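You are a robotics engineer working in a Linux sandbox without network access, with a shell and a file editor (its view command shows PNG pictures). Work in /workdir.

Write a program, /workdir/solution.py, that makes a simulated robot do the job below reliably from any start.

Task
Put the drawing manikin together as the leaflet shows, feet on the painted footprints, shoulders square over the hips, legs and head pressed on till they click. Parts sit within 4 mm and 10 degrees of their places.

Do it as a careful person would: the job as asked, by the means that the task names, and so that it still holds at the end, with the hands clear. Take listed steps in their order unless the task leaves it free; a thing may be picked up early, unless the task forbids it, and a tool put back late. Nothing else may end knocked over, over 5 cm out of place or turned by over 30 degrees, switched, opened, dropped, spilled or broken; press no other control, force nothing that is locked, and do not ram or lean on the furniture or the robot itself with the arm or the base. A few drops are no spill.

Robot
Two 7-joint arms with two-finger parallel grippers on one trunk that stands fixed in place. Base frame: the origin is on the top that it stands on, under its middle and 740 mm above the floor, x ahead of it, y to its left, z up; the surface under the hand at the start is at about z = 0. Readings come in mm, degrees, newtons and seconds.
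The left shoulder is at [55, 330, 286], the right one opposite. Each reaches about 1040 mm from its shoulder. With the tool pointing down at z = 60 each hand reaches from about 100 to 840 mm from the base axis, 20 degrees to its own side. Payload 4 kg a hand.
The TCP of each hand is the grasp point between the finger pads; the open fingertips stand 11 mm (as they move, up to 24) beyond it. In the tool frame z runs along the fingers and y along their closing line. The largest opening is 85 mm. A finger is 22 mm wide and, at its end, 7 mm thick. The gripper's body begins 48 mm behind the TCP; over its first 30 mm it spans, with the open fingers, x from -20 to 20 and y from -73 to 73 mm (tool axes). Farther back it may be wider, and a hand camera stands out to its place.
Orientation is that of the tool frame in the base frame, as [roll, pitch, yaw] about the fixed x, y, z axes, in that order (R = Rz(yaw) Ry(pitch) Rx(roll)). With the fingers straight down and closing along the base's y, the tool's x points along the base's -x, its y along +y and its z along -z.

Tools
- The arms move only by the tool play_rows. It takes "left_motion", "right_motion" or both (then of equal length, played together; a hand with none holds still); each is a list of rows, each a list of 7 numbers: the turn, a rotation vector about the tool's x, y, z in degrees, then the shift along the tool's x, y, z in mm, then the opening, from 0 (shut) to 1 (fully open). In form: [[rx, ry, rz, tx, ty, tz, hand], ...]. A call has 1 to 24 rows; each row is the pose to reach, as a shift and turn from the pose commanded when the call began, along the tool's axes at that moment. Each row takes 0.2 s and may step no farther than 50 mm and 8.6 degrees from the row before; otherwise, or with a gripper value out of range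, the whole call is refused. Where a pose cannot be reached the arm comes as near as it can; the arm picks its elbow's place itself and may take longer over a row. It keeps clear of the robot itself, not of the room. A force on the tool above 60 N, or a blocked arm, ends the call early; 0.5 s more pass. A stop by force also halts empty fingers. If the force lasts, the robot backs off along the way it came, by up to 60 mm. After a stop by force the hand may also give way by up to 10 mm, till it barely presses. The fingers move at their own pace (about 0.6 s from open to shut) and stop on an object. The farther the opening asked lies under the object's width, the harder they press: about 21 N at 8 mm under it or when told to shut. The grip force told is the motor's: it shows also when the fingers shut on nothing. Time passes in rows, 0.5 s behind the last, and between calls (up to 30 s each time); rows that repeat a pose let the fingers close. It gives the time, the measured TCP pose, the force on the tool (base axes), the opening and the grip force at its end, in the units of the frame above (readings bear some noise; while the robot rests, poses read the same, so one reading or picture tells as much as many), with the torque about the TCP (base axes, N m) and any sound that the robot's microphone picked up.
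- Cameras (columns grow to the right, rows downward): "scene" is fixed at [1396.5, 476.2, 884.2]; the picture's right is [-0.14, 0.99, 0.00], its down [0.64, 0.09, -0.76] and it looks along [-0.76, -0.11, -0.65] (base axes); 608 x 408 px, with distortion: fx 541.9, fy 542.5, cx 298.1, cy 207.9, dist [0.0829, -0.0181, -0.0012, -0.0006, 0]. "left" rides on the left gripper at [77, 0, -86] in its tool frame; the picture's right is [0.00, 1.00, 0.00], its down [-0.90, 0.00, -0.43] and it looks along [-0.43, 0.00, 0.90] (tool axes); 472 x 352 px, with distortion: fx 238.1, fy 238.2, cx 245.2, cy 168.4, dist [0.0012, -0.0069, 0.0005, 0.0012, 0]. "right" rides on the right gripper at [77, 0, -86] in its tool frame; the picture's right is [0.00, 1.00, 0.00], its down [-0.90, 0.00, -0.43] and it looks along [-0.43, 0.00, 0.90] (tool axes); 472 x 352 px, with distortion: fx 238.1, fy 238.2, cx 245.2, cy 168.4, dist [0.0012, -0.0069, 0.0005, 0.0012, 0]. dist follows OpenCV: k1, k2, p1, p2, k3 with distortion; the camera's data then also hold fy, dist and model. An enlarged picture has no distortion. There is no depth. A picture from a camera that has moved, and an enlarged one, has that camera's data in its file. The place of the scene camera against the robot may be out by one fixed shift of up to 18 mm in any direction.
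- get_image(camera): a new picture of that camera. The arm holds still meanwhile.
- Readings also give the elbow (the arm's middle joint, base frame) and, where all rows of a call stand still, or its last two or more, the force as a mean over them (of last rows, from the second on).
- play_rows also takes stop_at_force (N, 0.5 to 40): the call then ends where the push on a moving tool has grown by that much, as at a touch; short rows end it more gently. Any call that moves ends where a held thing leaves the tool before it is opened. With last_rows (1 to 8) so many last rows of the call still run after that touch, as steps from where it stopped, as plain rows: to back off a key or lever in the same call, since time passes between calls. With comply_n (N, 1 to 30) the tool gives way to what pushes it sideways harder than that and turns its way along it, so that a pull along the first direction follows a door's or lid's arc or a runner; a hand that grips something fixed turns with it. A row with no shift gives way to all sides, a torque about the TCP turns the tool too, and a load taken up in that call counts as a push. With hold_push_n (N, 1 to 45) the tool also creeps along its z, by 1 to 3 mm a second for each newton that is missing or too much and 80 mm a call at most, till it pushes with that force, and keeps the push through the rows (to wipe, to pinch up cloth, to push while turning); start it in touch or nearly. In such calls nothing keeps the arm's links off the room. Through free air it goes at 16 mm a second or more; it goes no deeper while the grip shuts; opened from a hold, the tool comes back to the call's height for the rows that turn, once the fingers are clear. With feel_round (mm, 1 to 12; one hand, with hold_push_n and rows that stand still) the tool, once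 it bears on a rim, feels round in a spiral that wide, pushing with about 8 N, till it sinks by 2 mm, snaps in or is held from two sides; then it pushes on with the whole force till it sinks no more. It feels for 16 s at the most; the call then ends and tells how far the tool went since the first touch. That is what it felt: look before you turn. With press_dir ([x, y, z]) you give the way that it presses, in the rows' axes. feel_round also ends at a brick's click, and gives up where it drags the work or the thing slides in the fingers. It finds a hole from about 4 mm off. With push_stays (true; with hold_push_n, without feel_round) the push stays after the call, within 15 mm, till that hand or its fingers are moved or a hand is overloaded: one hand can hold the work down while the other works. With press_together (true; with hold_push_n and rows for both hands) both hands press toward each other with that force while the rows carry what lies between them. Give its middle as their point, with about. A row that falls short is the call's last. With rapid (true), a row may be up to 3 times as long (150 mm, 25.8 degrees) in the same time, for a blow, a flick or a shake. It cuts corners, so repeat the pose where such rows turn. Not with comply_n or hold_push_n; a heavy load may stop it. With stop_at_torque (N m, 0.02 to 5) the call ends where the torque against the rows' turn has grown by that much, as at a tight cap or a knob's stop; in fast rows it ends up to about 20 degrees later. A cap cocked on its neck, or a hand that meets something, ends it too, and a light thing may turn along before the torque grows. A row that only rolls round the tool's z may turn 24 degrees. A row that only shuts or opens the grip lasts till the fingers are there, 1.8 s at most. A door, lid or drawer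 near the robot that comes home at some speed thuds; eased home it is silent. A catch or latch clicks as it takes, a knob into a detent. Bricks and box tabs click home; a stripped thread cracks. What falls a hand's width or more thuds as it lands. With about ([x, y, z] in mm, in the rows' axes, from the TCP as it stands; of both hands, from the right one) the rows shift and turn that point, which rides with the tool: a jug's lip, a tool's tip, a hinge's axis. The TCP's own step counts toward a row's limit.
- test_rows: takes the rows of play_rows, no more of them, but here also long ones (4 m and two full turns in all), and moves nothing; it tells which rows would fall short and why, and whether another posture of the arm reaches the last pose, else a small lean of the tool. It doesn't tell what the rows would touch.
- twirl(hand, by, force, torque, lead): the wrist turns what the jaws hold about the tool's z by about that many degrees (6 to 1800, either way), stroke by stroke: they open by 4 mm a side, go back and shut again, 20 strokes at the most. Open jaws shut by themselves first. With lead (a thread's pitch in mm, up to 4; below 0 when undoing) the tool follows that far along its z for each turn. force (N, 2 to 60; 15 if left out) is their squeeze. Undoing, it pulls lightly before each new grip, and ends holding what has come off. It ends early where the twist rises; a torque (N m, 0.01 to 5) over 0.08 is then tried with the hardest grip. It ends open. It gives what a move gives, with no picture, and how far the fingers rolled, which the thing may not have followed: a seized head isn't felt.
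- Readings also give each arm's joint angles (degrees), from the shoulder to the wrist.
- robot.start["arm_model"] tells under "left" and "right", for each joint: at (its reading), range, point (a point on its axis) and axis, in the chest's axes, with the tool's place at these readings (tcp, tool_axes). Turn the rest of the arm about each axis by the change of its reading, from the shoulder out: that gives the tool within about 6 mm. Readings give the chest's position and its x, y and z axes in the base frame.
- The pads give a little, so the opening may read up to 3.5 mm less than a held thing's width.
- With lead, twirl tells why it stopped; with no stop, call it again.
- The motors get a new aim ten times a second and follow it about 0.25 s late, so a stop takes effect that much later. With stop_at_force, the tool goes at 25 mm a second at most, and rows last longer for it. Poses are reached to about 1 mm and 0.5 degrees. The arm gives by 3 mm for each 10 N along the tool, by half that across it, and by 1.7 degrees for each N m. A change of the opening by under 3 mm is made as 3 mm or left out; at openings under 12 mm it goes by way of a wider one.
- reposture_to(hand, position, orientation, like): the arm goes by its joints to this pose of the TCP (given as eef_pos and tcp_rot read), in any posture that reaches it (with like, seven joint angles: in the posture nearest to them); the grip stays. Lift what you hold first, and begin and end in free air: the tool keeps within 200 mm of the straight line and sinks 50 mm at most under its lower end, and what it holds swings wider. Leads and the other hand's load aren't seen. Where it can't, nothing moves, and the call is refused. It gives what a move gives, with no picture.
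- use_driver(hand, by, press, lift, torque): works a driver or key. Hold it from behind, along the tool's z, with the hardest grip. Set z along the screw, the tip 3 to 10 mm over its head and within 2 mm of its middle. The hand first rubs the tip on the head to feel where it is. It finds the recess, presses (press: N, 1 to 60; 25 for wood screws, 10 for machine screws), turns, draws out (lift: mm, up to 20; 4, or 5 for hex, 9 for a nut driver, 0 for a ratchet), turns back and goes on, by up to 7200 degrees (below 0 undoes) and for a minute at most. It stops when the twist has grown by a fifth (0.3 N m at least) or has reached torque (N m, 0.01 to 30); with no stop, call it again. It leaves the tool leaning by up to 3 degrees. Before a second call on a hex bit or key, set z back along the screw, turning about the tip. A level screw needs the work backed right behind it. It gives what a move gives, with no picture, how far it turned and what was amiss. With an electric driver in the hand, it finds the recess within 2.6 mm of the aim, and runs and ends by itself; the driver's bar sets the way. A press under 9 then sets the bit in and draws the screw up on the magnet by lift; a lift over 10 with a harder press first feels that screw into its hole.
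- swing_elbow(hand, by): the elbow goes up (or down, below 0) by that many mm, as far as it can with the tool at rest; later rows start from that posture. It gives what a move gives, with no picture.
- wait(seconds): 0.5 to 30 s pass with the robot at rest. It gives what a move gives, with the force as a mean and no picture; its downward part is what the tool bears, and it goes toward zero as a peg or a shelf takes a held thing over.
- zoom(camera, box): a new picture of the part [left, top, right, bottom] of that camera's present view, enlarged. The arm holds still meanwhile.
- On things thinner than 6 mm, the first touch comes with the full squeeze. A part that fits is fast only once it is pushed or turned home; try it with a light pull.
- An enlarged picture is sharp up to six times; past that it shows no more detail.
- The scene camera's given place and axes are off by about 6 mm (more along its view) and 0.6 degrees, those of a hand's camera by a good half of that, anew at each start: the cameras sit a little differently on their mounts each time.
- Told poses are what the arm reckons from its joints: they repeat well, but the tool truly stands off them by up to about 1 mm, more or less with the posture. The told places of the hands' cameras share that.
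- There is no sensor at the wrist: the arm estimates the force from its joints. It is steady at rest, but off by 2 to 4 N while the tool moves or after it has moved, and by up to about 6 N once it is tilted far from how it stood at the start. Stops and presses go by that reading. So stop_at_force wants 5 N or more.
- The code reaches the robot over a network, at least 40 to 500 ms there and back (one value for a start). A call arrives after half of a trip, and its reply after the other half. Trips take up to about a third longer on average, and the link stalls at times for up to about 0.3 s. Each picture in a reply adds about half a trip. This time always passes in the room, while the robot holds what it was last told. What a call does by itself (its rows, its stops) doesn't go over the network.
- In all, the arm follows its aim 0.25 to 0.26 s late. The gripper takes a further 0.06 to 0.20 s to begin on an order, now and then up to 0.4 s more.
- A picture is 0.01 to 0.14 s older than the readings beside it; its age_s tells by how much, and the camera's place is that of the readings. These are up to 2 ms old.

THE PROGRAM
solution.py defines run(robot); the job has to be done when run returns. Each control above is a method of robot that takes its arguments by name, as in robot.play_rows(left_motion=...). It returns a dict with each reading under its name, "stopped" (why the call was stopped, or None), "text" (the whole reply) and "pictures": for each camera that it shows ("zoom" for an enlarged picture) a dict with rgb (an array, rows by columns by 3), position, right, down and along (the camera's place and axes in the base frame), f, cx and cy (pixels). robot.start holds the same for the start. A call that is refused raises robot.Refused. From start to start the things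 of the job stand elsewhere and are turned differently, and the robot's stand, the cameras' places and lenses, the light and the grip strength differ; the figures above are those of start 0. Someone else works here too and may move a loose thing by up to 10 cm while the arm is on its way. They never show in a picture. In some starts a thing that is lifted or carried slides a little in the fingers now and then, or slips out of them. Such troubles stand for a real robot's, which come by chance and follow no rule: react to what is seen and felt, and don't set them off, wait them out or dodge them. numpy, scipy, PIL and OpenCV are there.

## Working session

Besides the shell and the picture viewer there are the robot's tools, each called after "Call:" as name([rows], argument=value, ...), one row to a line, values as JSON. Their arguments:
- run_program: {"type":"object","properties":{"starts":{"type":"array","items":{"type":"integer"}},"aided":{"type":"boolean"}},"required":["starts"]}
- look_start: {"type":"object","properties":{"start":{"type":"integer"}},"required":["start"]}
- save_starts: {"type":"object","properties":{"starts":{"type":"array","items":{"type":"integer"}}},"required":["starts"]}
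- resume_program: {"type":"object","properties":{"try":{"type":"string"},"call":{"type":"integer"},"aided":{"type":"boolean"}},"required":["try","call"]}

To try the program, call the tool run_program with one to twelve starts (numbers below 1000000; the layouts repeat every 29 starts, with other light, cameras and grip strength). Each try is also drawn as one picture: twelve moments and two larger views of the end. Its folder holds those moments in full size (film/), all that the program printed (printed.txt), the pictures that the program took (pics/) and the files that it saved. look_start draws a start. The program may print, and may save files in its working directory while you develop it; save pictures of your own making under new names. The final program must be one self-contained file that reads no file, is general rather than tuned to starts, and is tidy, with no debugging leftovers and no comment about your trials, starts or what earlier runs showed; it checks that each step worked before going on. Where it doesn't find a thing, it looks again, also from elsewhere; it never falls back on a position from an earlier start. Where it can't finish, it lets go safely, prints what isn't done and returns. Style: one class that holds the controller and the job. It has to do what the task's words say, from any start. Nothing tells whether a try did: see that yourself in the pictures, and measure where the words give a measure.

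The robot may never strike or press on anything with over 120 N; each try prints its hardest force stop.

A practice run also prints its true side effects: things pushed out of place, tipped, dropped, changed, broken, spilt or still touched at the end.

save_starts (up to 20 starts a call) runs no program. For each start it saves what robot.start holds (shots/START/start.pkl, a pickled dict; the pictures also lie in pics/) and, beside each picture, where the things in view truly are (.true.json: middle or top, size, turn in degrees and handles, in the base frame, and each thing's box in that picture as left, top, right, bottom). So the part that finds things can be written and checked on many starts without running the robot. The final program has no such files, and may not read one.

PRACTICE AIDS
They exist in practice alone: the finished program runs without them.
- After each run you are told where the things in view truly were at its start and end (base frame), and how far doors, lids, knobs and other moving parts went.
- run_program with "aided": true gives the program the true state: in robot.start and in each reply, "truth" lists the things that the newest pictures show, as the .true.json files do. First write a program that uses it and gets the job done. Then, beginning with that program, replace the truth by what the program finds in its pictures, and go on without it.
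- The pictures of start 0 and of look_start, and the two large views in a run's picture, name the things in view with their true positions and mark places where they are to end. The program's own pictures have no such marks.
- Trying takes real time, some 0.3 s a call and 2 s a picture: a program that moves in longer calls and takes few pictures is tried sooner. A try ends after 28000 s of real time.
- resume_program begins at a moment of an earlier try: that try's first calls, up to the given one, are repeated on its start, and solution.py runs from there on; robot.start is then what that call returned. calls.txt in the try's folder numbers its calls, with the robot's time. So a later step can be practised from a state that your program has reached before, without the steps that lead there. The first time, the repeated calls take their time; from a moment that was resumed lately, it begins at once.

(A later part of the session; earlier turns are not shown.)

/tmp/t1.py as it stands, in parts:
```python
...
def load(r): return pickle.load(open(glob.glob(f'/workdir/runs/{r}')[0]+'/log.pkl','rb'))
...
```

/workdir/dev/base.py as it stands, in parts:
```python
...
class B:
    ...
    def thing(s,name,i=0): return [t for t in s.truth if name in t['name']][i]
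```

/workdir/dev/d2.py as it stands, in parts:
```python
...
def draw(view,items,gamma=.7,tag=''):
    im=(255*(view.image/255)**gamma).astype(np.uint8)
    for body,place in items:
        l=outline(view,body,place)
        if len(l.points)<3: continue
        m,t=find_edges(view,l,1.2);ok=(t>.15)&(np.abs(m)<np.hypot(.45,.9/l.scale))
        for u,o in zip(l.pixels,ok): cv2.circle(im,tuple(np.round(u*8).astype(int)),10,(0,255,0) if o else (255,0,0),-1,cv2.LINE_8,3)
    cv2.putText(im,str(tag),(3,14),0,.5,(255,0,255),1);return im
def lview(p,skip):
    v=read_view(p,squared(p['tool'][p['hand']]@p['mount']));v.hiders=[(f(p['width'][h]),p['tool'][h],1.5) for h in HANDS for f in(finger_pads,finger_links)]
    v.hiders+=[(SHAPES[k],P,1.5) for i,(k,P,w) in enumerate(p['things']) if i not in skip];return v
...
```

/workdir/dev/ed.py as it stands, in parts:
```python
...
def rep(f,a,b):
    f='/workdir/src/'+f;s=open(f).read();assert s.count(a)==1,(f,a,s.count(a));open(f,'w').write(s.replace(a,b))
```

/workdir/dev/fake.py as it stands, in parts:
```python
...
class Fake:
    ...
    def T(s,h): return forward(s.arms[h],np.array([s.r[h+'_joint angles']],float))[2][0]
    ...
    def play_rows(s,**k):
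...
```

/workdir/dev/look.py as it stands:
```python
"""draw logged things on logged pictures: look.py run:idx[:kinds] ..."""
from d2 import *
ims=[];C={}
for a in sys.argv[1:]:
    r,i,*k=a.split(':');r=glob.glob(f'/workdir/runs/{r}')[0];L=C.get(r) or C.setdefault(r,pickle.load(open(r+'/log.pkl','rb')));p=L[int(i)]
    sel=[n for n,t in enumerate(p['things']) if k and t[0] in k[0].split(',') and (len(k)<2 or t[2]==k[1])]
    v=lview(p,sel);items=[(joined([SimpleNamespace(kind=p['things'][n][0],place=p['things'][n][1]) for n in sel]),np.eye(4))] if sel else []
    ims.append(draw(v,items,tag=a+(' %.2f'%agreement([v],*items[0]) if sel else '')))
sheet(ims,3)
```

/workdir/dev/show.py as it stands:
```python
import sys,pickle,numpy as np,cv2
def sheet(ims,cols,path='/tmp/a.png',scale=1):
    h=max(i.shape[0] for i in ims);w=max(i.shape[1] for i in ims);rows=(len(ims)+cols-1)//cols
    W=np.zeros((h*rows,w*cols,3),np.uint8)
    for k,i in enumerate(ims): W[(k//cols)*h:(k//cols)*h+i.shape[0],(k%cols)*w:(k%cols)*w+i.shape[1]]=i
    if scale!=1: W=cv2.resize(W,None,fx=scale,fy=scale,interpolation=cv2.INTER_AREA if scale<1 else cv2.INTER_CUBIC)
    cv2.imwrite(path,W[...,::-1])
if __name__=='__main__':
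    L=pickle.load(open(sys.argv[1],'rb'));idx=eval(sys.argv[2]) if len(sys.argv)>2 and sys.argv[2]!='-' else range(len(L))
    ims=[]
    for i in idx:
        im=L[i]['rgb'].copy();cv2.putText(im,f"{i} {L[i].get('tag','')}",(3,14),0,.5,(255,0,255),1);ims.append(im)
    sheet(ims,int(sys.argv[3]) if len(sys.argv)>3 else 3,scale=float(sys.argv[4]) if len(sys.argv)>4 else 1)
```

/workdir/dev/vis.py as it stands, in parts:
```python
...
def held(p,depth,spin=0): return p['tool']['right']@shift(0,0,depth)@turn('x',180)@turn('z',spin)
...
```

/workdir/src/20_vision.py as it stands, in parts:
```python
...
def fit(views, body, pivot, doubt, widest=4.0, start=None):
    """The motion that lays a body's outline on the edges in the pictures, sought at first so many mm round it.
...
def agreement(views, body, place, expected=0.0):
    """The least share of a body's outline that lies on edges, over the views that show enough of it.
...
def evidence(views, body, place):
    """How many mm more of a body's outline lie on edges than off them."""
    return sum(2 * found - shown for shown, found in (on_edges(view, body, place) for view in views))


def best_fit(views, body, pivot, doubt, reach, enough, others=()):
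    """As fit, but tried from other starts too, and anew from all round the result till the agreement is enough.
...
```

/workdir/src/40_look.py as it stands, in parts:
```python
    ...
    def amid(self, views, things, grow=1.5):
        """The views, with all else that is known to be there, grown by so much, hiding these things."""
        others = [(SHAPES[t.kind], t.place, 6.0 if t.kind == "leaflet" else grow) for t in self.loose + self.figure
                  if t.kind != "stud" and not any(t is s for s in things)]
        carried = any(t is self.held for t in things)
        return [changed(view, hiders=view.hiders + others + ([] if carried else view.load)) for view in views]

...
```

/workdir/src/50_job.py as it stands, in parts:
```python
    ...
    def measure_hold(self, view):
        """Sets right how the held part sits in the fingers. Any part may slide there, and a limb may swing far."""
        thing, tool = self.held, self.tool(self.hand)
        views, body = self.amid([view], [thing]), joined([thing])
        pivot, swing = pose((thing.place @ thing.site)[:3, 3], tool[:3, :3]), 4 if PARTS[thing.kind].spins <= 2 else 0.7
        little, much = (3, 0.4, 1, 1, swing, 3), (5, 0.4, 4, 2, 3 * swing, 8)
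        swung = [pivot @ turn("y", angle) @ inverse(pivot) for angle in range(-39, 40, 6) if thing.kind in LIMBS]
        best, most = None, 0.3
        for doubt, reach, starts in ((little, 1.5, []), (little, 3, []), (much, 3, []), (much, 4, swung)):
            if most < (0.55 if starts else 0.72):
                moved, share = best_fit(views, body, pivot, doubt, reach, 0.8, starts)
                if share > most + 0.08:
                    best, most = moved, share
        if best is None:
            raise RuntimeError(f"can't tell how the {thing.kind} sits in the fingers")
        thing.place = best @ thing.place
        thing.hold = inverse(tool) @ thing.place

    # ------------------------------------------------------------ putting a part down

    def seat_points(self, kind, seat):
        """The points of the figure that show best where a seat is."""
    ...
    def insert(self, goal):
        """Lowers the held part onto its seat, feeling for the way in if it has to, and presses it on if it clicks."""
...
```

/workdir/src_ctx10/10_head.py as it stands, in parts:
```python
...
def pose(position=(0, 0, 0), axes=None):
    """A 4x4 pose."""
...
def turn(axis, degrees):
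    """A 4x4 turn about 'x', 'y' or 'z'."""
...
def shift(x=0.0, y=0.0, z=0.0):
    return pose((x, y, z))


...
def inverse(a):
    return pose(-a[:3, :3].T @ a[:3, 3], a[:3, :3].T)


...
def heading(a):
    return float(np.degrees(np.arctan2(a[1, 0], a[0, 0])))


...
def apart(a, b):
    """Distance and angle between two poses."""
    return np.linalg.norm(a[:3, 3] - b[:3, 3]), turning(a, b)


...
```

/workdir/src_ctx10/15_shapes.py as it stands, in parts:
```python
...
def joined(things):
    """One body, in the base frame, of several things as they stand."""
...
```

```bash
cd /workdir; sed -n '296,348p' runs/035_start2/detail.txt | cut -c1-230; grep -n "174.2" runs/035_start5/calls.txt;  cd dev; python3 look.py '035*start2:136:arm:held' '035*start2:137:arm,chest' '035*start2:138:arm:held' '035*start2:139:chest' '035*start2:140:arm,chest:figure' '035*start2:142:arm,chest:figure'
```

```text
 705.0 repo r 0  [703.2  64.  173. ] q [ -4  61 -48  69   6  30 -19] F [-0.7 -0.1  0.3] w 12.8 28.2 
 708.2 repo r 0  [621.7  99.1 227.1] q [-14  62 -64  90   2  10 -66] F [ 0.7  0.6 -1.2] w 12.8 27.8 
 711.0 repo r 0  [531.2  92.5 309.5] q [ -24   63  -80  112   -5  -12 -111] F [ 0.4 -0.3 -1.4] w 12.8 27.9 
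 712.4 play r 4  [531.4  92.9 229.6] q [ -22   75  -76  115    1  -19 -105] F [-0.4 -0.4  0.3] w 12.8 27.7 
===== grip arm 1 ('cost', 55, 'width', 18.8, 'at', array([20.5,  0. ,  5.3]), 'z', array([ 0., -0., -1.]), 'y', array([ 0., -1.,  0.]), 'tilt', 1) 3.4
 718.0 play l 9  [518.5 148.  376.9] q [-131  -36 -115   59  -32  103  -26] F [0.8 3.1 1. ] w 26.0 0.0 
 719.2 play l 2  [518.5 148.3 376.8] q [-131  -36 -115   59  -32  103  -26] F [1.  3.2 0.9] w 32.8 0.0 
       fit confirm 134 ['arm'] [-2.   0.  -0.6] [0.4 0.1 5.3] 0.78
===== grip arm 1 ('cost', 46, 'width', 18.8, 'at', array([20.5,  0. ,  5.3]), 'z', array([ 0., -0., -1.]), 'y', array([ 0., -1.,  0.]), 'tilt', 1) 2.4
 724.4 play l 3  [538.1 109.7 361.1] q [-133  -40 -117   52  -36  104  -35] F [-0.8  2.3  0.9] w 32.8 0.0 
       fit confirm 135 ['arm'] [-0.6 -1.  -1.7] [ 0.2 -0.2 -0.4] 0.73
 730.9 play l 15 {'stop_at_force': 9} [536.5 109.2 289.4] q [-128  -42 -117   66  -36   92  -32] F [-0.5  1.6  1.9] w 32.8 0.0 
 731.9 play l 1  [536.4 109.1 290.5] q [-128  -42 -117   66  -36   92  -32] F [-0.7  1.7  1.3] w 18.5 28.2 
 732.8 play r 1  [531.7  92.7 229.7] q [ -22   75  -76  115    1  -18 -105] F [ 0.  -0.9  0.5] w 19.6 0.0 
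 734.2 play r 4  [514.6  42.9 244.1] q [ -30   73  -78  120    1  -16 -105] F [ 0.7  1.1 -0.1] w 19.6 0.2 
 737.0 play r 11  [ 400.5 -280.4  330.4] q [ -48   14  -70   95   14   80 -114] F [-0.6  0.1 -0.3] w 19.6 0.0 
 741.6 play l 20 {'stop_at_force': 7} [536.7 109.5 326.5] q [-130  -41 -116   60  -36   98  -34] F [ 0.2  2.9 -1.1] w 18.5 27.3 
 745.4 play l 13  [491.  217.7 319.1] q [-124  -44  -89   79  -44   99 -109] F [-0.2  1.2  0.9] w 18.5 27.4 
 748.4 play l 12  [452.8 309.1 314.2] q [-132  -53  -68   90  -51  108 -168] F [-0.4  1.4 -0.5] w 18.5 28.1 
       fit measure_seat 137 ['chest'] [-2.4 -1.2 -0.4] [ 0.  -0.2 -0.3] 0.79
 753.5 repo l 0  [439.4 302.6 330.9] q [-129  -48  -72   88  -46  107 -122] F [1.7 2.1 0.1] w 18.5 27.7 
 756.6 repo l 0  [426.9 298.  347.8] q [-127  -42  -76   86  -41  106  -76] F [ 0.6  1.7 -0.5] w 18.5 27.5 
 759.7 repo l 0  [415.9 297.4 366.1] q [-125  -36  -80   84  -36  105  -29] F [ 0.   0.9 -1.4] w 18.5 27.8 
 762.8 repo l 0  [406.4 298.  384.1] q [-123  -31  -84   83  -30  104   16] F [ 0.4  2.7 -0.7] w 18.5 27.6 
 765.8 repo l 0  [399.2 300.7 402.1] q [-121  -25  -88   81  -25  103   62] F [ 0.1  0.7 -1.4] w 18.5 27.8 
 768.9 repo l 0  [394.1 306.5 420.6] q [-119  -20  -92   79  -20  102  109] F [0.  0.6 0.1] w 18.5 27.2 
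 772.0 repo l 0  [390.6 313.3 439.6] q [-116  -14  -95   78  -15  102  155] F [-1.4  0.2 -1.2] w 18.5 27.3 
 773.8 play l 6  [390.6 313.2 299.4] q [-117  -18  -98  102  -19   78  161] F [-0.7  2.7  1.3] w 18.5 27.8 
       fit measure_seat 139 ['chest'] [-1.9 -0.2 -0.5] [-0.1 -0.1  0.1] 0.42
       fit measure_seat 139 ['chest'] [-1.1 -0.4  0.1] [0.  0.  0.2] 0.69
 783.6 play l 8 {'stop_at_force': 8} [401.9 323.2 273.9] q [-130  -18 -112  103  -17   73  172] F [-0.2  0.3  1.2] w 18.5 27.6 
 785.3 play l 9 {'stop_at_force': 7} [401.7 322.5 270.4] q [-132  -17 -116  103  -16   72  170] F [-1.5  0.3  1.1] w 18.0 27.9 ["stopped in row 5 (left hand): the force on the tool changed by as much as was asked; the commanded po
 802.4 play l 2 {'hold_push_n': 11, 'feel_round': 4} [405.  323.3 267.4] q [-132  -18 -114  103  -18   73  170] F [-5.5 -1.2  9. ] w 18.0 28.4 ['the left tool went since the first touch: [3.8, 0.4, -2.3]']
 806.8 play l 19 {'hold_push_n': 11} [405.7 323.4 263.8] q [-132  -19 -114  103  -18   72  171] F [-4.4 -2.   8.3] w 18.5 27.6 
 809.1 play l 1  [404.5 323.4 264. ] q [-132  -19 -114  103  -18   73  171] F [0.2 0.2 0.6] w 25.5 0.1 
 810.4 play l 4  [409.  325.1 315.7] q [-130  -16 -112   96  -15   81  168] F [-0.4  0.8  0.9] w 25.5 0.1 
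       fit measure_seat 140 ['chest'] [-3.5 -5.   0.2] [-0.  0. -5.] 0.7
       fit inspect 140 ['arm'] [ 0.1 -0.2 -1.6] [ 0.5  1.2 -0.7] 0.57
       fit inspect 140 ['arm'] [  0.3  -0.1 -11.1] [ 1.2  0.8 -1. ] 0.59
===== grip chest 1 ('cost', 20, 'width', 33.8, 'at', array([-0. , -0. , 48.3]), 'z', array([ 0.,  0., -1.]), 'y', array([0., 1., 0.]), 'tilt', 1) 0.5
 817.6 repo l 0  [429.8 355.  370.8] q [-144  -13 -124   85  -11   88  162] F [-1.4  0.6 -0.9] w 25.5 0.0 
 818.8 play l 3  [428.9 354.7 323.8] q [-143  -15 -123   92  -13   80  164] F [ 0.7 -0.2  0.3] w 25.5 0.1 
 820.0 play l 2  [428.9 354.7 323.7] q [-143  -15 -123   92  -13   80  163] F [-0.4  0.2  0.8] w 47.5 0.0 
       fit confirm 141 ['chest'] [-0.4 -0.4 -0.1] [ 0.  -0.  -0.2] 0.76
 824.1 play l 15 {'stop_at_force': 9} [428.1 354.4 254.4] q [-145  -18 -125  102  -17   69  168] F [0.1 0.5 0.9] w 47.5 0.0 
 825.3 play l 1  [428.8 354.8 254.9] q [-145  -19 -125  102  -17   69  168] F [-1.3  0.9  1.9] w 33.2 27.3 
 826.5 play l 3  [428.4 354.7 254.9] q [-144  -19 -122  102  -18   69  161] F [-0.1  1.8  1.4] w 33.2 28.0 
 827.9 play l 1  [428.4 354.8 254.9] q [-144  -19 -122  102  -18   69  161] F [-0.4  1.7  1.3] w 40.5 0.2 
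 829.3 play l 4  [428.9 354.7 310.4] q [-142  -16 -122   94  -14   78  158] F [-0.5  1.  -0.7] w 40.5 0.2 
       fit measure_seat 142 ['chest'] [-2.  -4.1 -0.4] [ 0.1 -0.1  0.2] 0.8
       fit inspect 142 ['arm'] [-0.2 -0.3 -1.3] [-0.4  2.7 -0.8] 0.7
===== grip neck 72 None 0.9
===== grip neck 96 None 0.8
78:78 174.2 s play_rows
```

View /tmp/a.png

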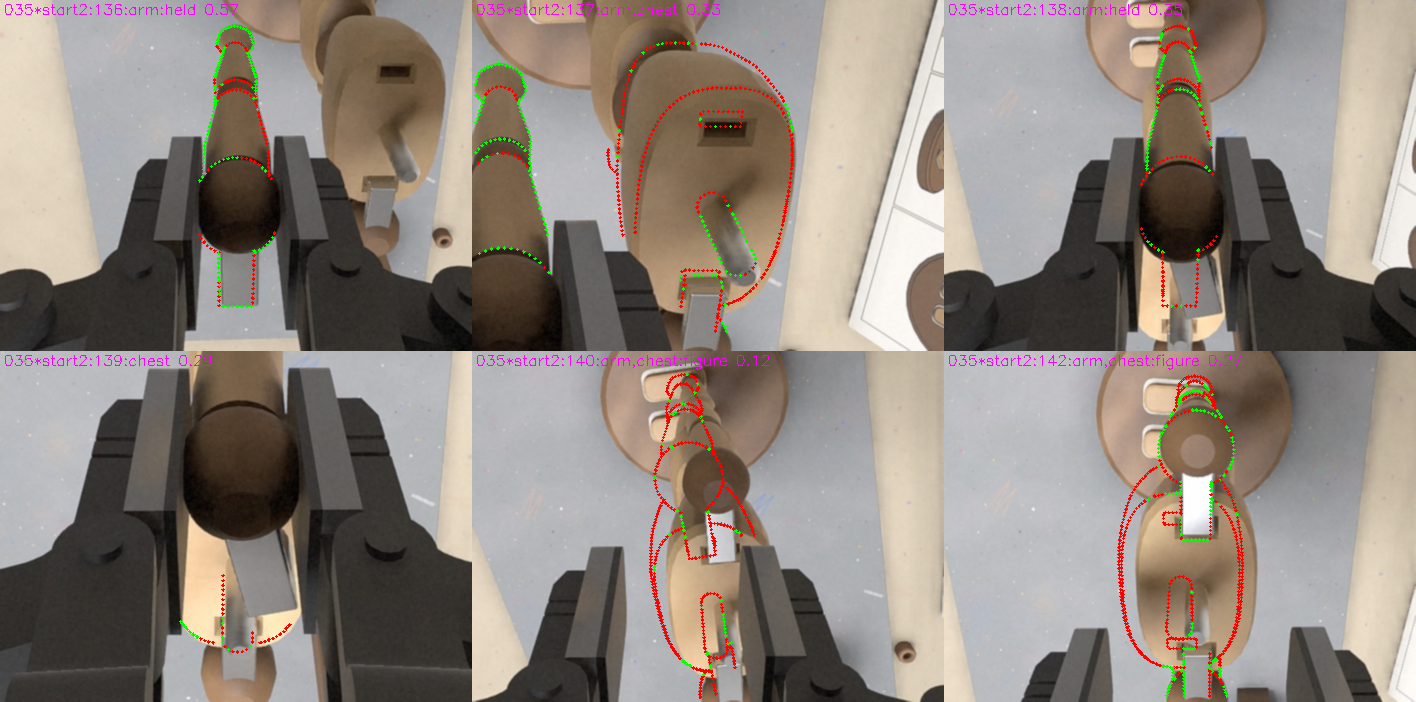

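```bash
cd /workdir/dev; export OMP_NUM_THREADS=1; cat > rolltest.py <<'E'
from d2 import *
class B(ManikinBuilder):
    def __init__(s): pass
    def tool(s,h): return s.T
def mk(p,kind,P,true):
    b=B();b.T=p['tool'][p['hand']];b.hand=p['hand'];b.figure=[]
    b.loose=[SimpleNamespace(kind=a,place=Q) for a,Q,w in p['things'] if w!='held']
    site=min((shift(x,0,z) for x,z,*_ in PARTS[kind].sites),key=lambda s:apart(true@s,b.T)[0])
    b.held=SimpleNamespace(kind=kind,place=P.copy(),site=site);return b,site
for r,i in(('035_start5',45),('035_start5',47),('035_start2',138),('035_start2',136)):
    p=pickle.load(open(f'/workdir/runs/{r}/log.pkl','rb'))[i];k,P,_=[t for t in p['things'] if t[2]=='held'][0]
    b,site=mk(p,k,P,P);t0=time.time();b.measure_hold(lview(p,range(99)));D=inverse(P@site)@b.held.place@site
    v=b.amid([lview(p,range(99))],[b.held])[0]
    print(r,i,D[:3,3],Rotation.from_matrix(D[:3,:3]).as_rotvec(degrees=True),round(agreement([v],SHAPES[k],b.held.place),2),round(time.time()-t0,1))
if len(sys.argv)>1:
  S=pickle.load(open('/tmp/holdset.pkl','rb'))
  for kind in sys.argv[1].split(','):
    rng=np.random.default_rng(0);out=[];t0=time.time()
    for e in [e for e in S if e['kind']==kind][::int(sys.argv[2])]:
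        b,site=mk(e['p'],kind,e['true'],e['true']);pv=pose((e['true']@site)[:3,3],b.T[:3,:3]);a=rng.uniform(-18,18)
        b.held.place=pv@shift(rng.uniform(-1.5,1.5),0,rng.uniform(-2,2))@turn('y',rng.uniform(-2,2))@inverse(pv)@e['true']@site@turn('z',a)@inverse(site)
        try: b.measure_hold(lview(e['p'],range(99)));out.append(round(heading(inverse(e['true'])@b.held.place),1))
        except RuntimeError: out.append(99)
    print(kind,sorted(out),round((time.time()-t0)/len(out),1),'s')
E
python3 rolltest.py leg,arm 4
python3 - <<'E'
from ed import *
rep('50_job.py','''        swung = [pivot @ turn("y", angle) @ inverse(pivot) for angle in range(-39, 40, 6) if thing.kind in LIMBS]
''','''        length = pose(pivot[:3, 3], thing.place[:3, :3])
        rolled = [length @ turn("z", angle) @ inverse(length) for angle in ROLLS if thing.kind in LIMBS]
        swung = [pivot @ turn("y", angle) @ inverse(pivot) for angle in range(-39, 40, 6) if thing.kind in LIMBS]
'''.replace('ROLLS','(-20, -15, -10, -5, 5, 10, 15, 20)'))
rep('50_job.py','((little, 1.5, []), (little, 3, [])','((little, 1.5, rolled), (little, 3, [])')
E
python3 rolltest.py leg,arm 4
```

```text
035_start5 45 [0.1 0.1 0.6] [ 0.2  0.2 -0.8] 0.73 0.9
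035_start5 47 [-0.2  0.   0.4] [ 0.  -0.4  0.4] 0.72 1.4
035_start2 138 [ 2.  -0.1  4.6] [ 0.6  1.  12.6] 0.65 5.7
035_start2 136 [ 0.5 -0.5 -0. ] [0. 0. 0.] 0.88 0.2
leg [-17.1, -13.6, -12.4, -8.6, -1.0, -1.0, -0.8, -0.5, -0.5, -0.5, -0.4, -0.3, -0.2, -0.2, -0.2, -0.1, -0.1, -0.0, 0.1, 0.2, 0.2, 0.3, 0.4, 0.9, 1.1, 1.4, 1.6, 1.7, 2.4, 11.3, 13.5] 3.1 s
arm [-9.0, -3.1, -2.7, -2.7, -2.2, -1.4, -0.7, -0.4, -0.3, -0.1, -0.1, -0.1, 0.1, 0.2, 0.3, 0.4, 0.5, 0.7, 0.9, 1.1, 1.3, 6.6, 13.2] 3.7 s
035_start5 45 [0.1 0.1 0.6] [ 0.2  0.2 -0.8] 0.73 1.6
035_start5 47 [-0.1  0.   0.3] [ 0.1 -0.5 -0.1] 0.73 1.6
035_start2 138 [ 2.  -0.1  4.6] [ 0.6  1.  12.6] 0.65 5.9
035_start2 136 [ 0.5 -0.5 -0.1] [ 0.   0.  -0.7] 0.88 0.8
leg [-17.1, -13.7, -12.8, -10.5, -9.1, -8.6, -1.1, -1.0, -0.8, -0.5, -0.5, -0.5, -0.5, -0.4, -0.3, -0.2, -0.1, -0.0, 0.1, 0.2, 0.3, 0.8, 1.1, 1.3, 1.3, 1.4, 1.9, 2.2, 2.4, 11.3, 13.5] 3.3 s
arm [-9.0, -3.1, -2.7, -1.5, -1.4, -1.1, -1.0, -0.7, -0.7, -0.4, -0.1, 0.0, 0.5, 0.5, 0.6, 0.9, 0.9, 0.9, 1.1, 1.2, 1.3, 6.6, 7.4] 3.8 s
```

```bash
cd /workdir/dev; export OMP_NUM_THREADS=1; sed -n '/^def outline/,/^def fit(/p' ../src/20_vision.py; cat > /tmp/t1.py <<'E'
import sys;sys.path.insert(0,'/workdir/dev')
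from d2 import *
L=pickle.load(open('/workdir/runs/035_start5/log.pkl','rb'));ims=[]
for i in(45,47):
    p=L[i];k,P,_=[t for t in p['things'] if t[2]=='held'][0];v=lview(p,range(99))
    print([(a,round(float(evidence([v],SHAPES[k],P@turn('z',a))))) for a in range(-12,13,2)])
    T=p['tool'][p['hand']];pv=pose((P@shift(z=110))[:3,3],T[:3,:3])
    for a in(0,-5,-10):
        m=fit([v],joined([SimpleNamespace(kind=k,place=P)]),pv,(3,.4,1,1,4,3),1.5,P@turn('z',a)@inverse(P));Q=m@P
        ims.append(draw(v,[(SHAPES[k],Q)],tag='%d %d %.1f %.2f'%(i,a,heading(inverse(P)@Q),agreement([v],SHAPES[k],Q))))
sheet(ims,3)
E
python3 /tmp/t1.py
```

```text
def outline(view, body, place, spacing=1.0):
    """Points on the edges that a body shows, with their pixels, outward normals and piece or mark."""
    found, lifts = [], [np.zeros(3)] * len(body.pieces) + [place[:3, :3] @ m.lift for m in body.marks]
    for owner, item in enumerate(body.pieces + body.marks):
        loop = apply(place, item.points)
        pixels, depth = project(view, loop)
        order = cv2.convexHull(pixels.astype(np.float32), returnPoints=False)[:, 0]
        loop, pixels, depth = (a[np.r_[order, order[0]]] for a in (loop, pixels, depth))
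        sides = np.diff(pixels, axis=0)
        run = np.r_[0, np.cumsum(np.linalg.norm(sides, axis=1) + 1e-6)]
        step = max(3.0, spacing * view.f / depth.mean(), run[-1] / 250)
        stops = np.arange(step / 2, run[-1], step)
        side = np.searchsorted(run, stops) - 1
        share = (stops - run[side]) / np.diff(run)[side]
        share = share * depth[side] / (share * depth[side] + (1 - share) * depth[side + 1])
        points = loop[side] + share[:, None] * (loop[side + 1] - loop[side])
        normals, plain = unit(sides[side])[:, ::-1] * (1, -1), np.ones(len(side), bool)
        if lifts[owner].any():
            sunk = project(view, points + lifts[owner])[0] - project(view, points)[0]
            plain = (sunk * normals).sum(1) > -1.2 * view.f / depth.mean()
            plain &= unit(view.camera[:3, 3] - loop[0]) @ unit(lifts[owner]) > 0.3
        found.append(np.column_stack([points, normals, np.full(len(side), owner)])[plain])
    found = np.vstack(found)
    found = found[in_sight(view, found[:, :3])]
    found = found[~hidden(view, found[:, :3] + np.array(lifts)[found[:, 5].astype(int)], body, place, -0.15)]
    pixels, depth = project(view, found[:, :3])
    owners, signs = found[:, 5].astype(int), np.array([EDGE_SIGNS[item.tone] for item in body.pieces + body.marks])
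    return SimpleNamespace(points=found[:, :3], pixels=pixels, normals=found[:, 3:5], owners=owners,
                           signs=signs[owners], scale=view.f / depth)


def find_edges(view, line, reach):
    """For outline points, how many mm outward the best edge within reach lies, and how far to trust it."""
    span = max(2.5, reach * np.median(line.scale))
    step = max(0.5, span / 14)
    offsets = np.arange(-np.ceil(span / step) - 2, np.ceil(span / step) + 3) * step
    across = line.pixels[:, None] + offsets[:, None] * line.normals[:, None]
    sideways = line.normals[:, None, ::-1] * (1.5, -1.5)
    colours = sum(sample(view.image, across + s * sideways) for s in (-1, 0, 1)) / 3
    drop = colours[:, :-4] - colours[:, 4:] if step < 0.8 else colours[:, 1:-3] - colours[:, 3:-1]
    drop /= 25 + colours.mean((1, 2), keepdims=True)
    tint = tints(colours + 8)
    fading = tint[:, :-4] - tint[:, 4:]
    contrast = np.hypot(np.abs(drop).mean(2), 1.5 * np.linalg.norm(fading, axis=2))
    expected = line.signs[:, :1] * (fading @ (1, 0.5)) / 0.06 + line.signs[:, 1:] * drop.mean(2) / 0.15
    fitting = (1 + np.clip(expected, -0.85, 2))[:, 1:-1]
    offsets, inner = offsets[3:-3], contrast[:, 1:-1]
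    peaks = (inner >= contrast[:, :-2]) & (inner >= contrast[:, 2:])
    merit = peaks * np.sqrt(inner) * fitting * np.exp(-0.5 * (offsets / span) ** 2)
    best, rows = merit.argmax(1), np.arange(len(merit))
    before, top, after = (contrast[rows, best + i] for i in range(3))
    fine = np.clip(0.5 * (after - before) / np.maximum(2 * top - before - after, 1e-6), -0.5, 0.5)
    misses = (offsets[best] + fine * step) / line.scale
    trust = peaks.any(1) * np.clip(top / 0.12 - 0.25, 0, 1) * np.minimum(fitting[rows, best] / 2, 1)
    return misses, trust * in_sight(view, line.points + misses[:, None] * line.normals @ view.camera[:3, :2].T)


def edge_equations(view, body, place, reach):
    """Weighted outline points: how each one's edge moves as the point does, and how far it has to."""
    line = outline(view, body, place, max(1.0, reach / 2))
    if len(line.points) < 3:
        return np.empty((0, 3)), np.empty((0, 3)), np.empty(0)
    misses, trust = find_edges(view, line, reach)
    slant = ((line.pixels - view.centre) * line.normals).sum(1) / view.f
    pulls = np.column_stack([line.normals, -slant]) @ view.camera[:3, :3].T
    blur = np.hypot(0.12, 0.5 / line.scale)
    weights = np.sqrt(trust) / (1 + (misses / np.maximum(blur, reach / 3)) ** 2) / (3 * blur)
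    return line.points, pulls * weights[:, None], misses * weights


def fit(views, body, pivot, doubt, widest=4.0, start=None):
[(-12, -23), (-10, -17), (-8, -2), (-6, -3), (-4, 11), (-2, 42), (0, 43), (2, 38), (4, 12), (6, 0), (8, -1), (10, -13), (12, -12)]
[(-12, 70), (-10, 79), (-8, 84), (-6, 88), (-4, 103), (-2, 131), (0, 128), (2, 140), (4, 132), (6, 109), (8, 96), (10, 90), (12, 76)]
```

View /tmp/a.png

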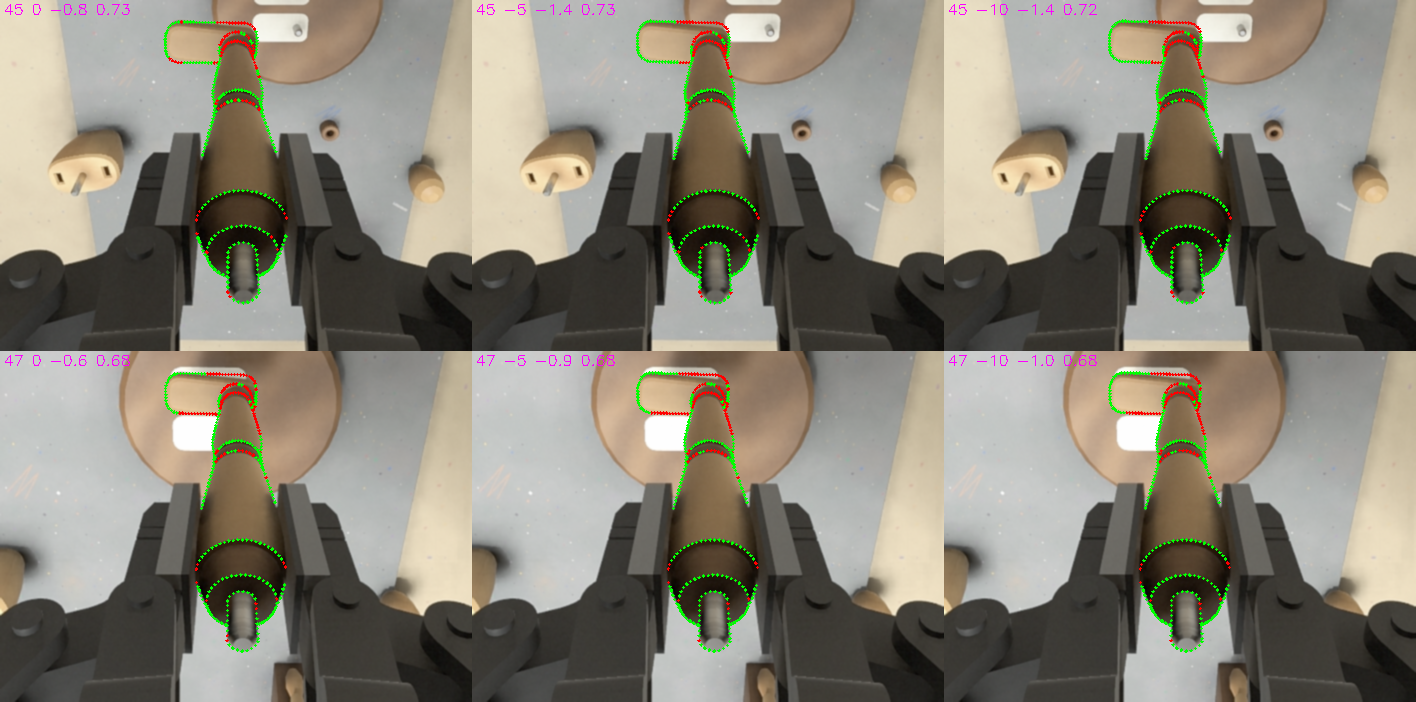

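```bash
cd /workdir/dev; export OMP_NUM_THREADS=1; cat > /tmp/t2.py <<'E'
import sys;sys.path.insert(0,'/workdir/dev');sys.argv=sys.argv[:1]
src=open('/workdir/dev/rolltest.py').read();exec(src[:src.index('for r,i in')])
S=pickle.load(open('/tmp/holdset.pkl','rb'));kind='leg';rng=np.random.default_rng(0);ims=[]
for e in [e for e in S if e['kind']==kind][::4]:
    b,site=mk(e['p'],kind,e['true'],e['true']);pv=pose((e['true']@site)[:3,3],b.T[:3,:3]);a=rng.uniform(-18,18)
    b.held.place=pv@shift(rng.uniform(-1.5,1.5),0,rng.uniform(-2,2))@turn('y',rng.uniform(-2,2))@inverse(pv)@e['true']@site@turn('z',a)@inverse(site)
    v=lview(e['p'],range(99));b.measure_hold(v);err=heading(inverse(e['true'])@b.held.place)
    if abs(err)>4: ims.append(draw(v,[(SHAPES[kind],b.held.place)],tag='%s %d %.0f %.1f'%(e['name'],e['i'],a,err)))
sheet(ims[:9],3)
E
python3 /tmp/t2.py
cat > ../solution.py <<'E'
import sys; sys.path.insert(0,'/workdir/dev')
from exp import *
def run(robot):
    T=lambda r:pose(r['right_eef_pos'],Rotation.from_euler('xyz',r['right_tcp_rot'],degrees=True).as_matrix())
    print(T(robot.start))
    r=robot.play_rows(right_motion=[[0,0,0,0,0,0,0]]*4,hold_push_n=30);print(r['right_contact_force'],r['right_ft_torque'])
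    r=robot.play_rows(right_motion=[[0,0,-a,0,0,0,0] for a in(0,0,0,1,2,3,4,5,6,7,7,7)],hold_push_n=30);print(r['right_contact_force'],r['right_ft_torque'],r['text'][-200:])
    print(T(r))
    robot.play_rows(right_motion=[[0,0,0,0,0,0,.4]]);robot.play_rows(right_motion=[[0,0,0,0,0,-40,.4]])
E
```

```text
(no output)
```

View /tmp/a.png

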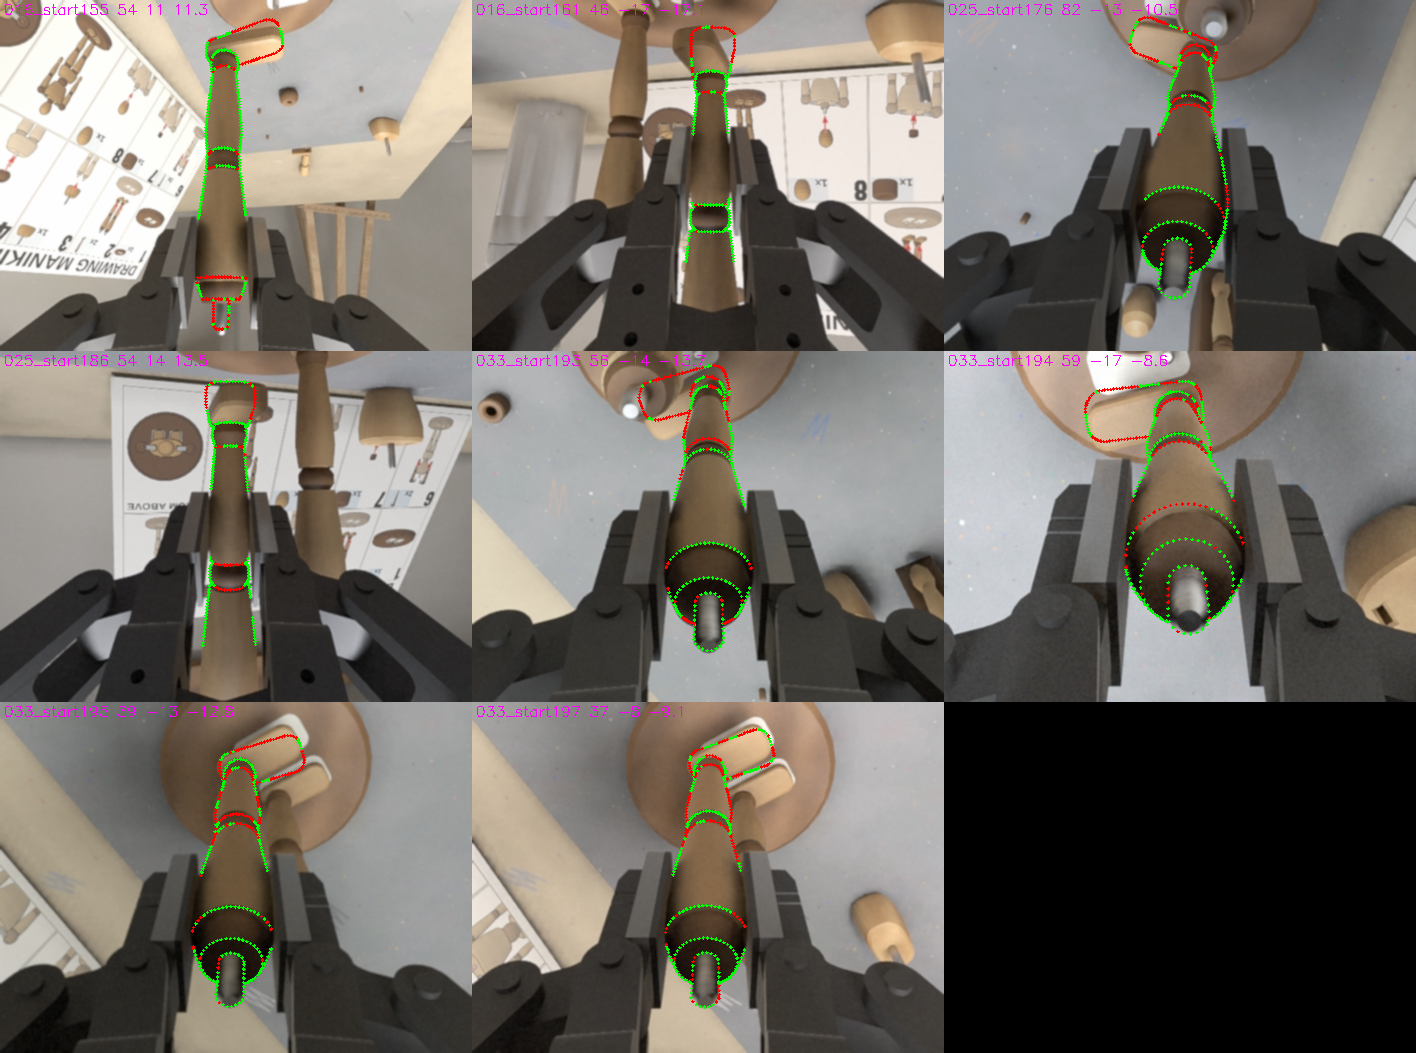

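Call:
resume_program(try="035_start5", call=78, aided=true)

```text
start 5: the program ran to its end; ended at 182 s after 4 calls; force stops 0; side effects: none; picture: runs/036_start5/film.png
truly, at the start (base frame, mm): manikin hips middle [735.0, -576.0, 41.0], turned 137.0 degrees; waist ball middle [486.0, -544.0, 20.0], turned 100.0 degrees; manikin chest middle [456.0, -146.0, 47.0], turned 55.0 degrees; manikin arm middle [239.0, -229.0, 81.0], turned -45.0 degrees; manikin arm middle [195.0, -185.0, 81.0], turned 135.0 degrees; manikin neck middle [327.0, -296.0, 16.0], turned 46.0 degrees; manikin leg middle [481.0, -443.0, 80.0], turned -4.0 degrees; manikin leg middle [580.0, -502.0, 80.0], turned 169.0 degrees; manikin head middle [236.0, -324.0, 28.0], turned -44.0 degrees; weighted plinth middle [429.0, -349.0, 26.0], turned 135.0 degrees; manikin work board middle [450.0, -327.0, 68.0], turned 135.0 degrees; leaflet middle [307.0, -604.0, 133.0], turned 140.0 degrees
truly, at the end (base frame, mm): manikin hips middle [735.0, -576.0, 41.0], turned 137.0 degrees; waist ball middle [486.0, -544.0, 20.0], turned 101.0 degrees; manikin chest middle [456.0, -146.0, 47.0], turned 55.0 degrees; manikin arm middle [239.0, -229.0, 81.0], turned -45.0 degrees; manikin arm middle [195.0, -185.0, 81.0], turned 135.0 degrees; manikin neck middle [327.0, -296.0, 16.0], turned 46.0 degrees; manikin leg middle [445.0, -353.0, 100.0], turned 128.0 degrees; manikin leg middle [580.0, -502.0, 80.0], turned 169.0 degrees; manikin head middle [236.0, -324.0, 28.0], turned -44.0 degrees; weighted plinth middle [428.0, -349.0, 26.0], turned 135.0 degrees; manikin work board middle [450.0, -327.0, 68.0], turned 135.0 degrees; leaflet middle [307.0, -604.0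, 133.0], turned 140.0 degrees
[[   0.6   -0.8   -0.   439. ]
 [  -0.8   -0.6   -0.  -358.8]
 [   0.     0.    -1.   149.1]
 [   0.     0.     0.     1. ]]
[-2.8, 0.6, 19.5] [-0.09, -0.16, -0.13]
[-4.2, 1.3, 30.4] [-0.08, 0.02, -0.16] [233.7, -430.0, 655.9]
right joints allow a turn about the tool's z of: [130.0, -290.0]
chest position: [-0.3, 0.2, 285.7]
chest axes: [[1.0, 0.0, 0.0004], [0.0, 1.0, -0.0004], [-0.0004, 0.0004, 1.0]]
[[   0.7   -0.7    0.   440.3]
 [  -0.7   -0.7   -0.  -359.7]
 [   0.     0.    -1.   120.3]
 [   0.     0.     0.     1. ]]
```

```bash
cd /workdir/dev; export OMP_NUM_THREADS=1; python3 - <<'E'
from ed import *
rep('50_job.py','''        length = pose(pivot[:3, 3], thing.place[:3, :3])
        rolled = [length @ turn("z", angle) @ inverse(length) for angle in (-20, -15, -10, -5, 5, 10, 15, 20) if thing.kind in LIMBS]
''','')
rep('50_job.py','((little, 1.5, rolled), (little, 3, [])','((little, 1.5, []), (little, 3, [])')
rep('50_job.py','''            raise RuntimeError(f"can't tell how the {thing.kind} sits in the fingers")
''','''            raise RuntimeError(f"can't tell how the {thing.kind} sits in the fingers")
        if thing.kind in LIMBS and most < 0.85:
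            length = best @ pose(pivot[:3, 3], thing.place[:3, :3])
            rolled = [fit(views, body, pivot, much, 2.5, length @ turn("z", angle) @ inverse(length) @ best)
                      for angle in range(-24, 25, 6)]
            best = max([best] + rolled, key=lambda moved: evidence(views, body, moved) + 8 * (moved is best))
''')
E
python3 rolltest.py leg 4 > /tmp/r1.txt & python3 rolltest.py arm 4; wait; tail -1 /tmp/r1.txt
```

```text
035_start5 45 [0.2 0.1 0.8] [ 0.3 -0.6 -6. ] 0.8 1.8
035_start5 47 [-0.1  0.   0.4] [ 0.1 -0.9 -5.3] 0.79 2.2
035_start2 138 [ 2.  -0.1  4.6] [ 0.6  1.  12.6] 0.65 6.0
035_start2 136 [ 0.5 -0.5 -0. ] [0. 0. 0.] 0.88 0.1
arm [-9.1, -3.1, -2.7, -2.2, -1.7, -0.7, -0.4, -0.3, -0.3, -0.1, -0.1, -0.1, 0.0, 0.0, 0.1, 0.2, 0.4, 0.5, 1.1, 1.1, 1.8, 4.5, 6.9] 4.7 s
leg [-17.2, -13.6, -1.0, -1.0, -0.8, -0.7, -0.5, -0.5, -0.5, -0.4, -0.3, -0.3, -0.3, -0.2, -0.2, -0.2, -0.1, 0.0, -0.0, 0.1, 0.2, 0.2, 0.2, 0.3, 0.4, 0.9, 1.1, 1.7, 1.7, 10.0, 13.4] 4.0 s
```

```bash
cd /workdir/dev; export OMP_NUM_THREADS=1; sed -n '331,385p' ../runs/035_start5/detail.txt | grep -vE " repo " | cut -c1-170; cat > /tmp/t3.py <<'E'
import sys;sys.path.insert(0,'/workdir/dev')
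from d2 import *
L=pickle.load(open('/workdir/runs/035_start5/log.pkl','rb'));ims=[]
for i in(118,121,129,134,135,138,144,151,97):
    p=L[i];v=lview(p,[n for n,t in enumerate(p['things']) if t[0]=='arm' and t[2]=='loose']);P=min((p['board']@s for s in RACK_SLOTS),key=lambda P:apart(P,shift(195,-185,130))[0])
    body=joined([SimpleNamespace(kind='arm',place=P)]);t0=time.time()
    m0,s0=best_fit([v],body,P,(3,3,1,2,2,3),4,.5)
    m,s=best_fit([v],body,P,(3,3,3,5,5,10),4,.8,[P@shift(z=z)@turn('z',a)@inverse(P) for z in(5,10) for a in(-20,0,20)]);D=inverse(P)@m@P
    print(i,round(s0,2),round(s,2),D[:3,3],Rotation.from_matrix(D[:3,:3]).as_rotvec(degrees=True),round(time.time()-t0,1))
    ims.append(draw(v,[(SHAPES['arm'],m@P)],tag='%d %.2f'%(i,s)))
sheet(ims,3)
E
python3 /tmp/t3.py
```

```text
       fit check_rack 154 ['arm'] [ 5.3 -3.   0.5] [ 0.2 -1.  -1. ] 0.44
       fit check_rack 155 ['arm'] [-3.8 -1.6  0.1] [ 2.7  0.5 -0. ] 0.17
       identify 156 [152. 153.  30.] ['head'] -> ('head', array([152.5, 152.2,  26.5]), [0.24, 0.13, -0.96], 1.73) 2.5
       identify 157 [107.  68.  16.] ['neck'] -> ('neck', array([107.3,  67.5,  16.2]), [-0.0, 0.0, 1.0], 1.76) 0.1
===== grip arm 1 ('cost', 132, 'width', 18.8, 'at', array([13.9, -0. ,  7.5]), 'z', array([ 0.5,  0. , -0.9]), 'y', array([0., 1., 0.]), 'tilt', 28) 5.2
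 750.4 play r 2  [ 239.8 -246.1  291.9] q [-59 -30 -47 120 -22  82 -42] F [ 1.1 -1.  -1.3] w 32.9 0.0 
 755.4 play r 2  [ 252.4 -174.2  219.1] q [-114  -24 -102  122  -37   84  -15] F [-1.9  1.2  1.2] w 32.9 0.1 
       identify 159 [285. -66.  20.] [] -> None 0.3
       fit confirm 160 ['arm'] [-5.8 -0.8  0.9] [-1.6 -4.8 -4.9] 0.53
===== grip arm 1 ('cost', 140, 'width', 18.8, 'at', array([24.4,  1. ,  9.3]), 'z', array([ 0., -0., -1.]), 'y', array([ 0.3, -1. ,  0. ]), 'tilt', 7) 3.3
 774.5 play r 2  [ 167.8 -163.9  213.5] q [-30 -33 -60 132 -25  64 128] F [-0.5  0.8 -2.7] w 32.9 0.0 
       fit confirm 161 ['arm'] [ 1.4 -0.  -0.3] [-2.  -2.5  6. ] 0.3
Trying again: the arm is not where it was.
 789.5 play r 2  [ 415.  -322.3  390.6] q [-93 -20 -82  92  -6  79 131] F [-0.7 -0.7 -1.7] w 32.9 0.0 
 791.1 play r 2  [ 414.8 -321.9  390.3] q [-94 -20 -82  91  -6  80 131] F [-0.8 -1.1 -1.1] w 85.1 0.1 
       fit measure_seat 162 ['chest'] [0.2 1.7 0.2] [-0.  -0.1 -0.1] 0.83
       fit inspect 162 ['arm'] [ 0.  -0.   2.7] [-0.4  0.1 -1.5] 0.1
       fit inspect 162 ['arm'] [ 0.  -0.   1.3] [ 0.  -0.  -0.9] 0.08
 795.1 play r 9  [ 161.9 -136.   291.2] q [-43 -42 -50 118 -31  92 120] F [ 0.9  0.2 -2.2] w 85.1 0.0 
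       fit check_rack 164 ['arm'] [-6.9  0.8  0.4] [-0.8  0.1 -0.3] 0.27
       fit check_rack 165 ['arm'] [-0.  -0.5  0. ] [-0.  -0.  -0.2] 0.04
       identify 166 [153. 152.  27.] ['head'] -> ('head', array([153.4, 148.3,  30.7]), [0.02, 0.01, 1.0], 2.01) 2.6
       identify 167 [107.  68.  16.] ['neck'] -> ('neck', array([107. ,  64.4,  16.1]), [-0.0, 0.0, 1.0], 1.91) 0.1
 804.9 play r 8  [ 435.2 -261.3  302.2] q [-119  -27 -100   94  -27   82  142] F [-1.5  1.6 -1. ] w 85.1 0.2 
       identify 169 [153. 148.  31.] ['head'] -> ('head', array([152.9, 147.7,  29.6]), [0.02, -0.0, 1.0], 1.86) 0.1
       identify 170 [107.  64.  16.] ['neck'] -> ('neck', array([108. ,  63.9,  16.1]), [-0.0, 0.0, 1.0], 1.83) 0.1
 808.0 play r 7  [272.2 -97.3 302.9] q [-66 -30 -78 104 -29  84 113] F [ 0.3  0.7 -1.4] w 85.1 0.1 
       fit check_rack 172 ['arm'] [-3.3  1.6  0.2] [-1.8  0.5  0.7] 0.51
       fit check_rack 173 ['arm'] [ -2.2 -10.    0.4] [-0.5 -0.4 -3.6] 0.4
       identify 174 [108.  64.  16.] ['neck'] -> ('neck', array([108. ,  65.2,  16. ]), [0.0, 0.0, 1.0], 1.9) 0.1
===== grip arm 1 ('cost', 195, 'width', 18.8, 'at', array([21.9, -0. ,  7.5]), 'z', array([ 0.5,  0. , -0.9]), 'y', array([0., 1., 0.]), 'tilt', 27) 2.3
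 820.5 play r 5  [272.4 -97.9 440.2] q [-66 -24 -74  80 -24 106 107] F [-0.4  0.7 -2.2] w 32.9 0.0 
 829.6 play r 2  [ 214.2 -208.2  220.3] q [-105  -26  -82  128  -34   86   -3] F [-0.8  2.   1.4] w 32.9 0.1 
       identify 176 [285. -64.  20.] [] -> None 0.3
       fit confirm 177 ['arm'] [-2.2  0.5  0.4] [-0.2 -1.4 -1.3] 0.32
===== grip arm 1 ('cost', 147, 'width', 18.8, 'at', array([17.3, -0. ,  9.5]), 'z', array([ 0.5,  0. , -0.9]), 'y', array([0., 1., 0.]), 'tilt', 26) 1.9
 837.2 play r 2  [ 208.1 -206.3  207.8] q [-103  -27  -81  132  -35   83   -2] F [-0.3  0.3 -0.8] w 32.9 0.0 
       fit confirm 178 ['arm'] [-2.1  8.7  1.7] [ -3.8  -3.1 -10.5] 0.55
 850.5 play r 17 {'stop_at_force': 9} [ 183.8 -169.7  145.1] q [-95 -36 -78 145 -50  74  -3] F [-0.4 -1.  -0.6] w 32.9 0.1 
 851.6 play r 1  [ 183.8 -169.6  145.2] q [-95 -36 -78 145 -50  74  -3] F [-0.5 -0.1 -0.4] w 18.5 25.1 
 856.2 play r 20 {'stop_at_force': 7} [ 183.6 -169.7  181.4] q [-86 -35 -67 140 -44  80 -10] F [-0.4  1.2 -2.9] w 18.5 25.3 
 868.9 play r 16  [ 195.1 -142.   190.8] q [-102  -32  -87  134  -46   86   -8] F [-1.4  0.4 -3.3] w 18.5 24.6 
118 0.51 0.68 [-2.6  4.3  4.9] [  2.3   1.8 -15.4] 5.4
121 0.35 0.52 [-4.1  2.8  1.9] [  2.7   1.8 -14.5] 6.6
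129 0.51 0.57 [-2.   5.4  3.9] [  1.6   1.8 -14.6] 2.8
134 0.24 0.51 [-5.4  2.8  3.5] [  2.5   1.1 -14.7] 6.9
135 0.36 0.89 [-0.8  3.3  7.1] [  2.   -1.4 -15.8] 1.6
138 0.37 0.87 [3.7 4.3 8.9] [  2.3   3.3 -14.4] 2.0
144 0.47 0.94 [1.5 6.1 8.4] [  4.1   1.  -17.5] 4.6
151 0.5 0.79 [0.7 4.3 7. ] [  3.3   0.7 -14.3] 2.2
97 0.58 0.57 [-0.7  0.5  0.1] [-0.3  0.1  0. ] 2.4
```

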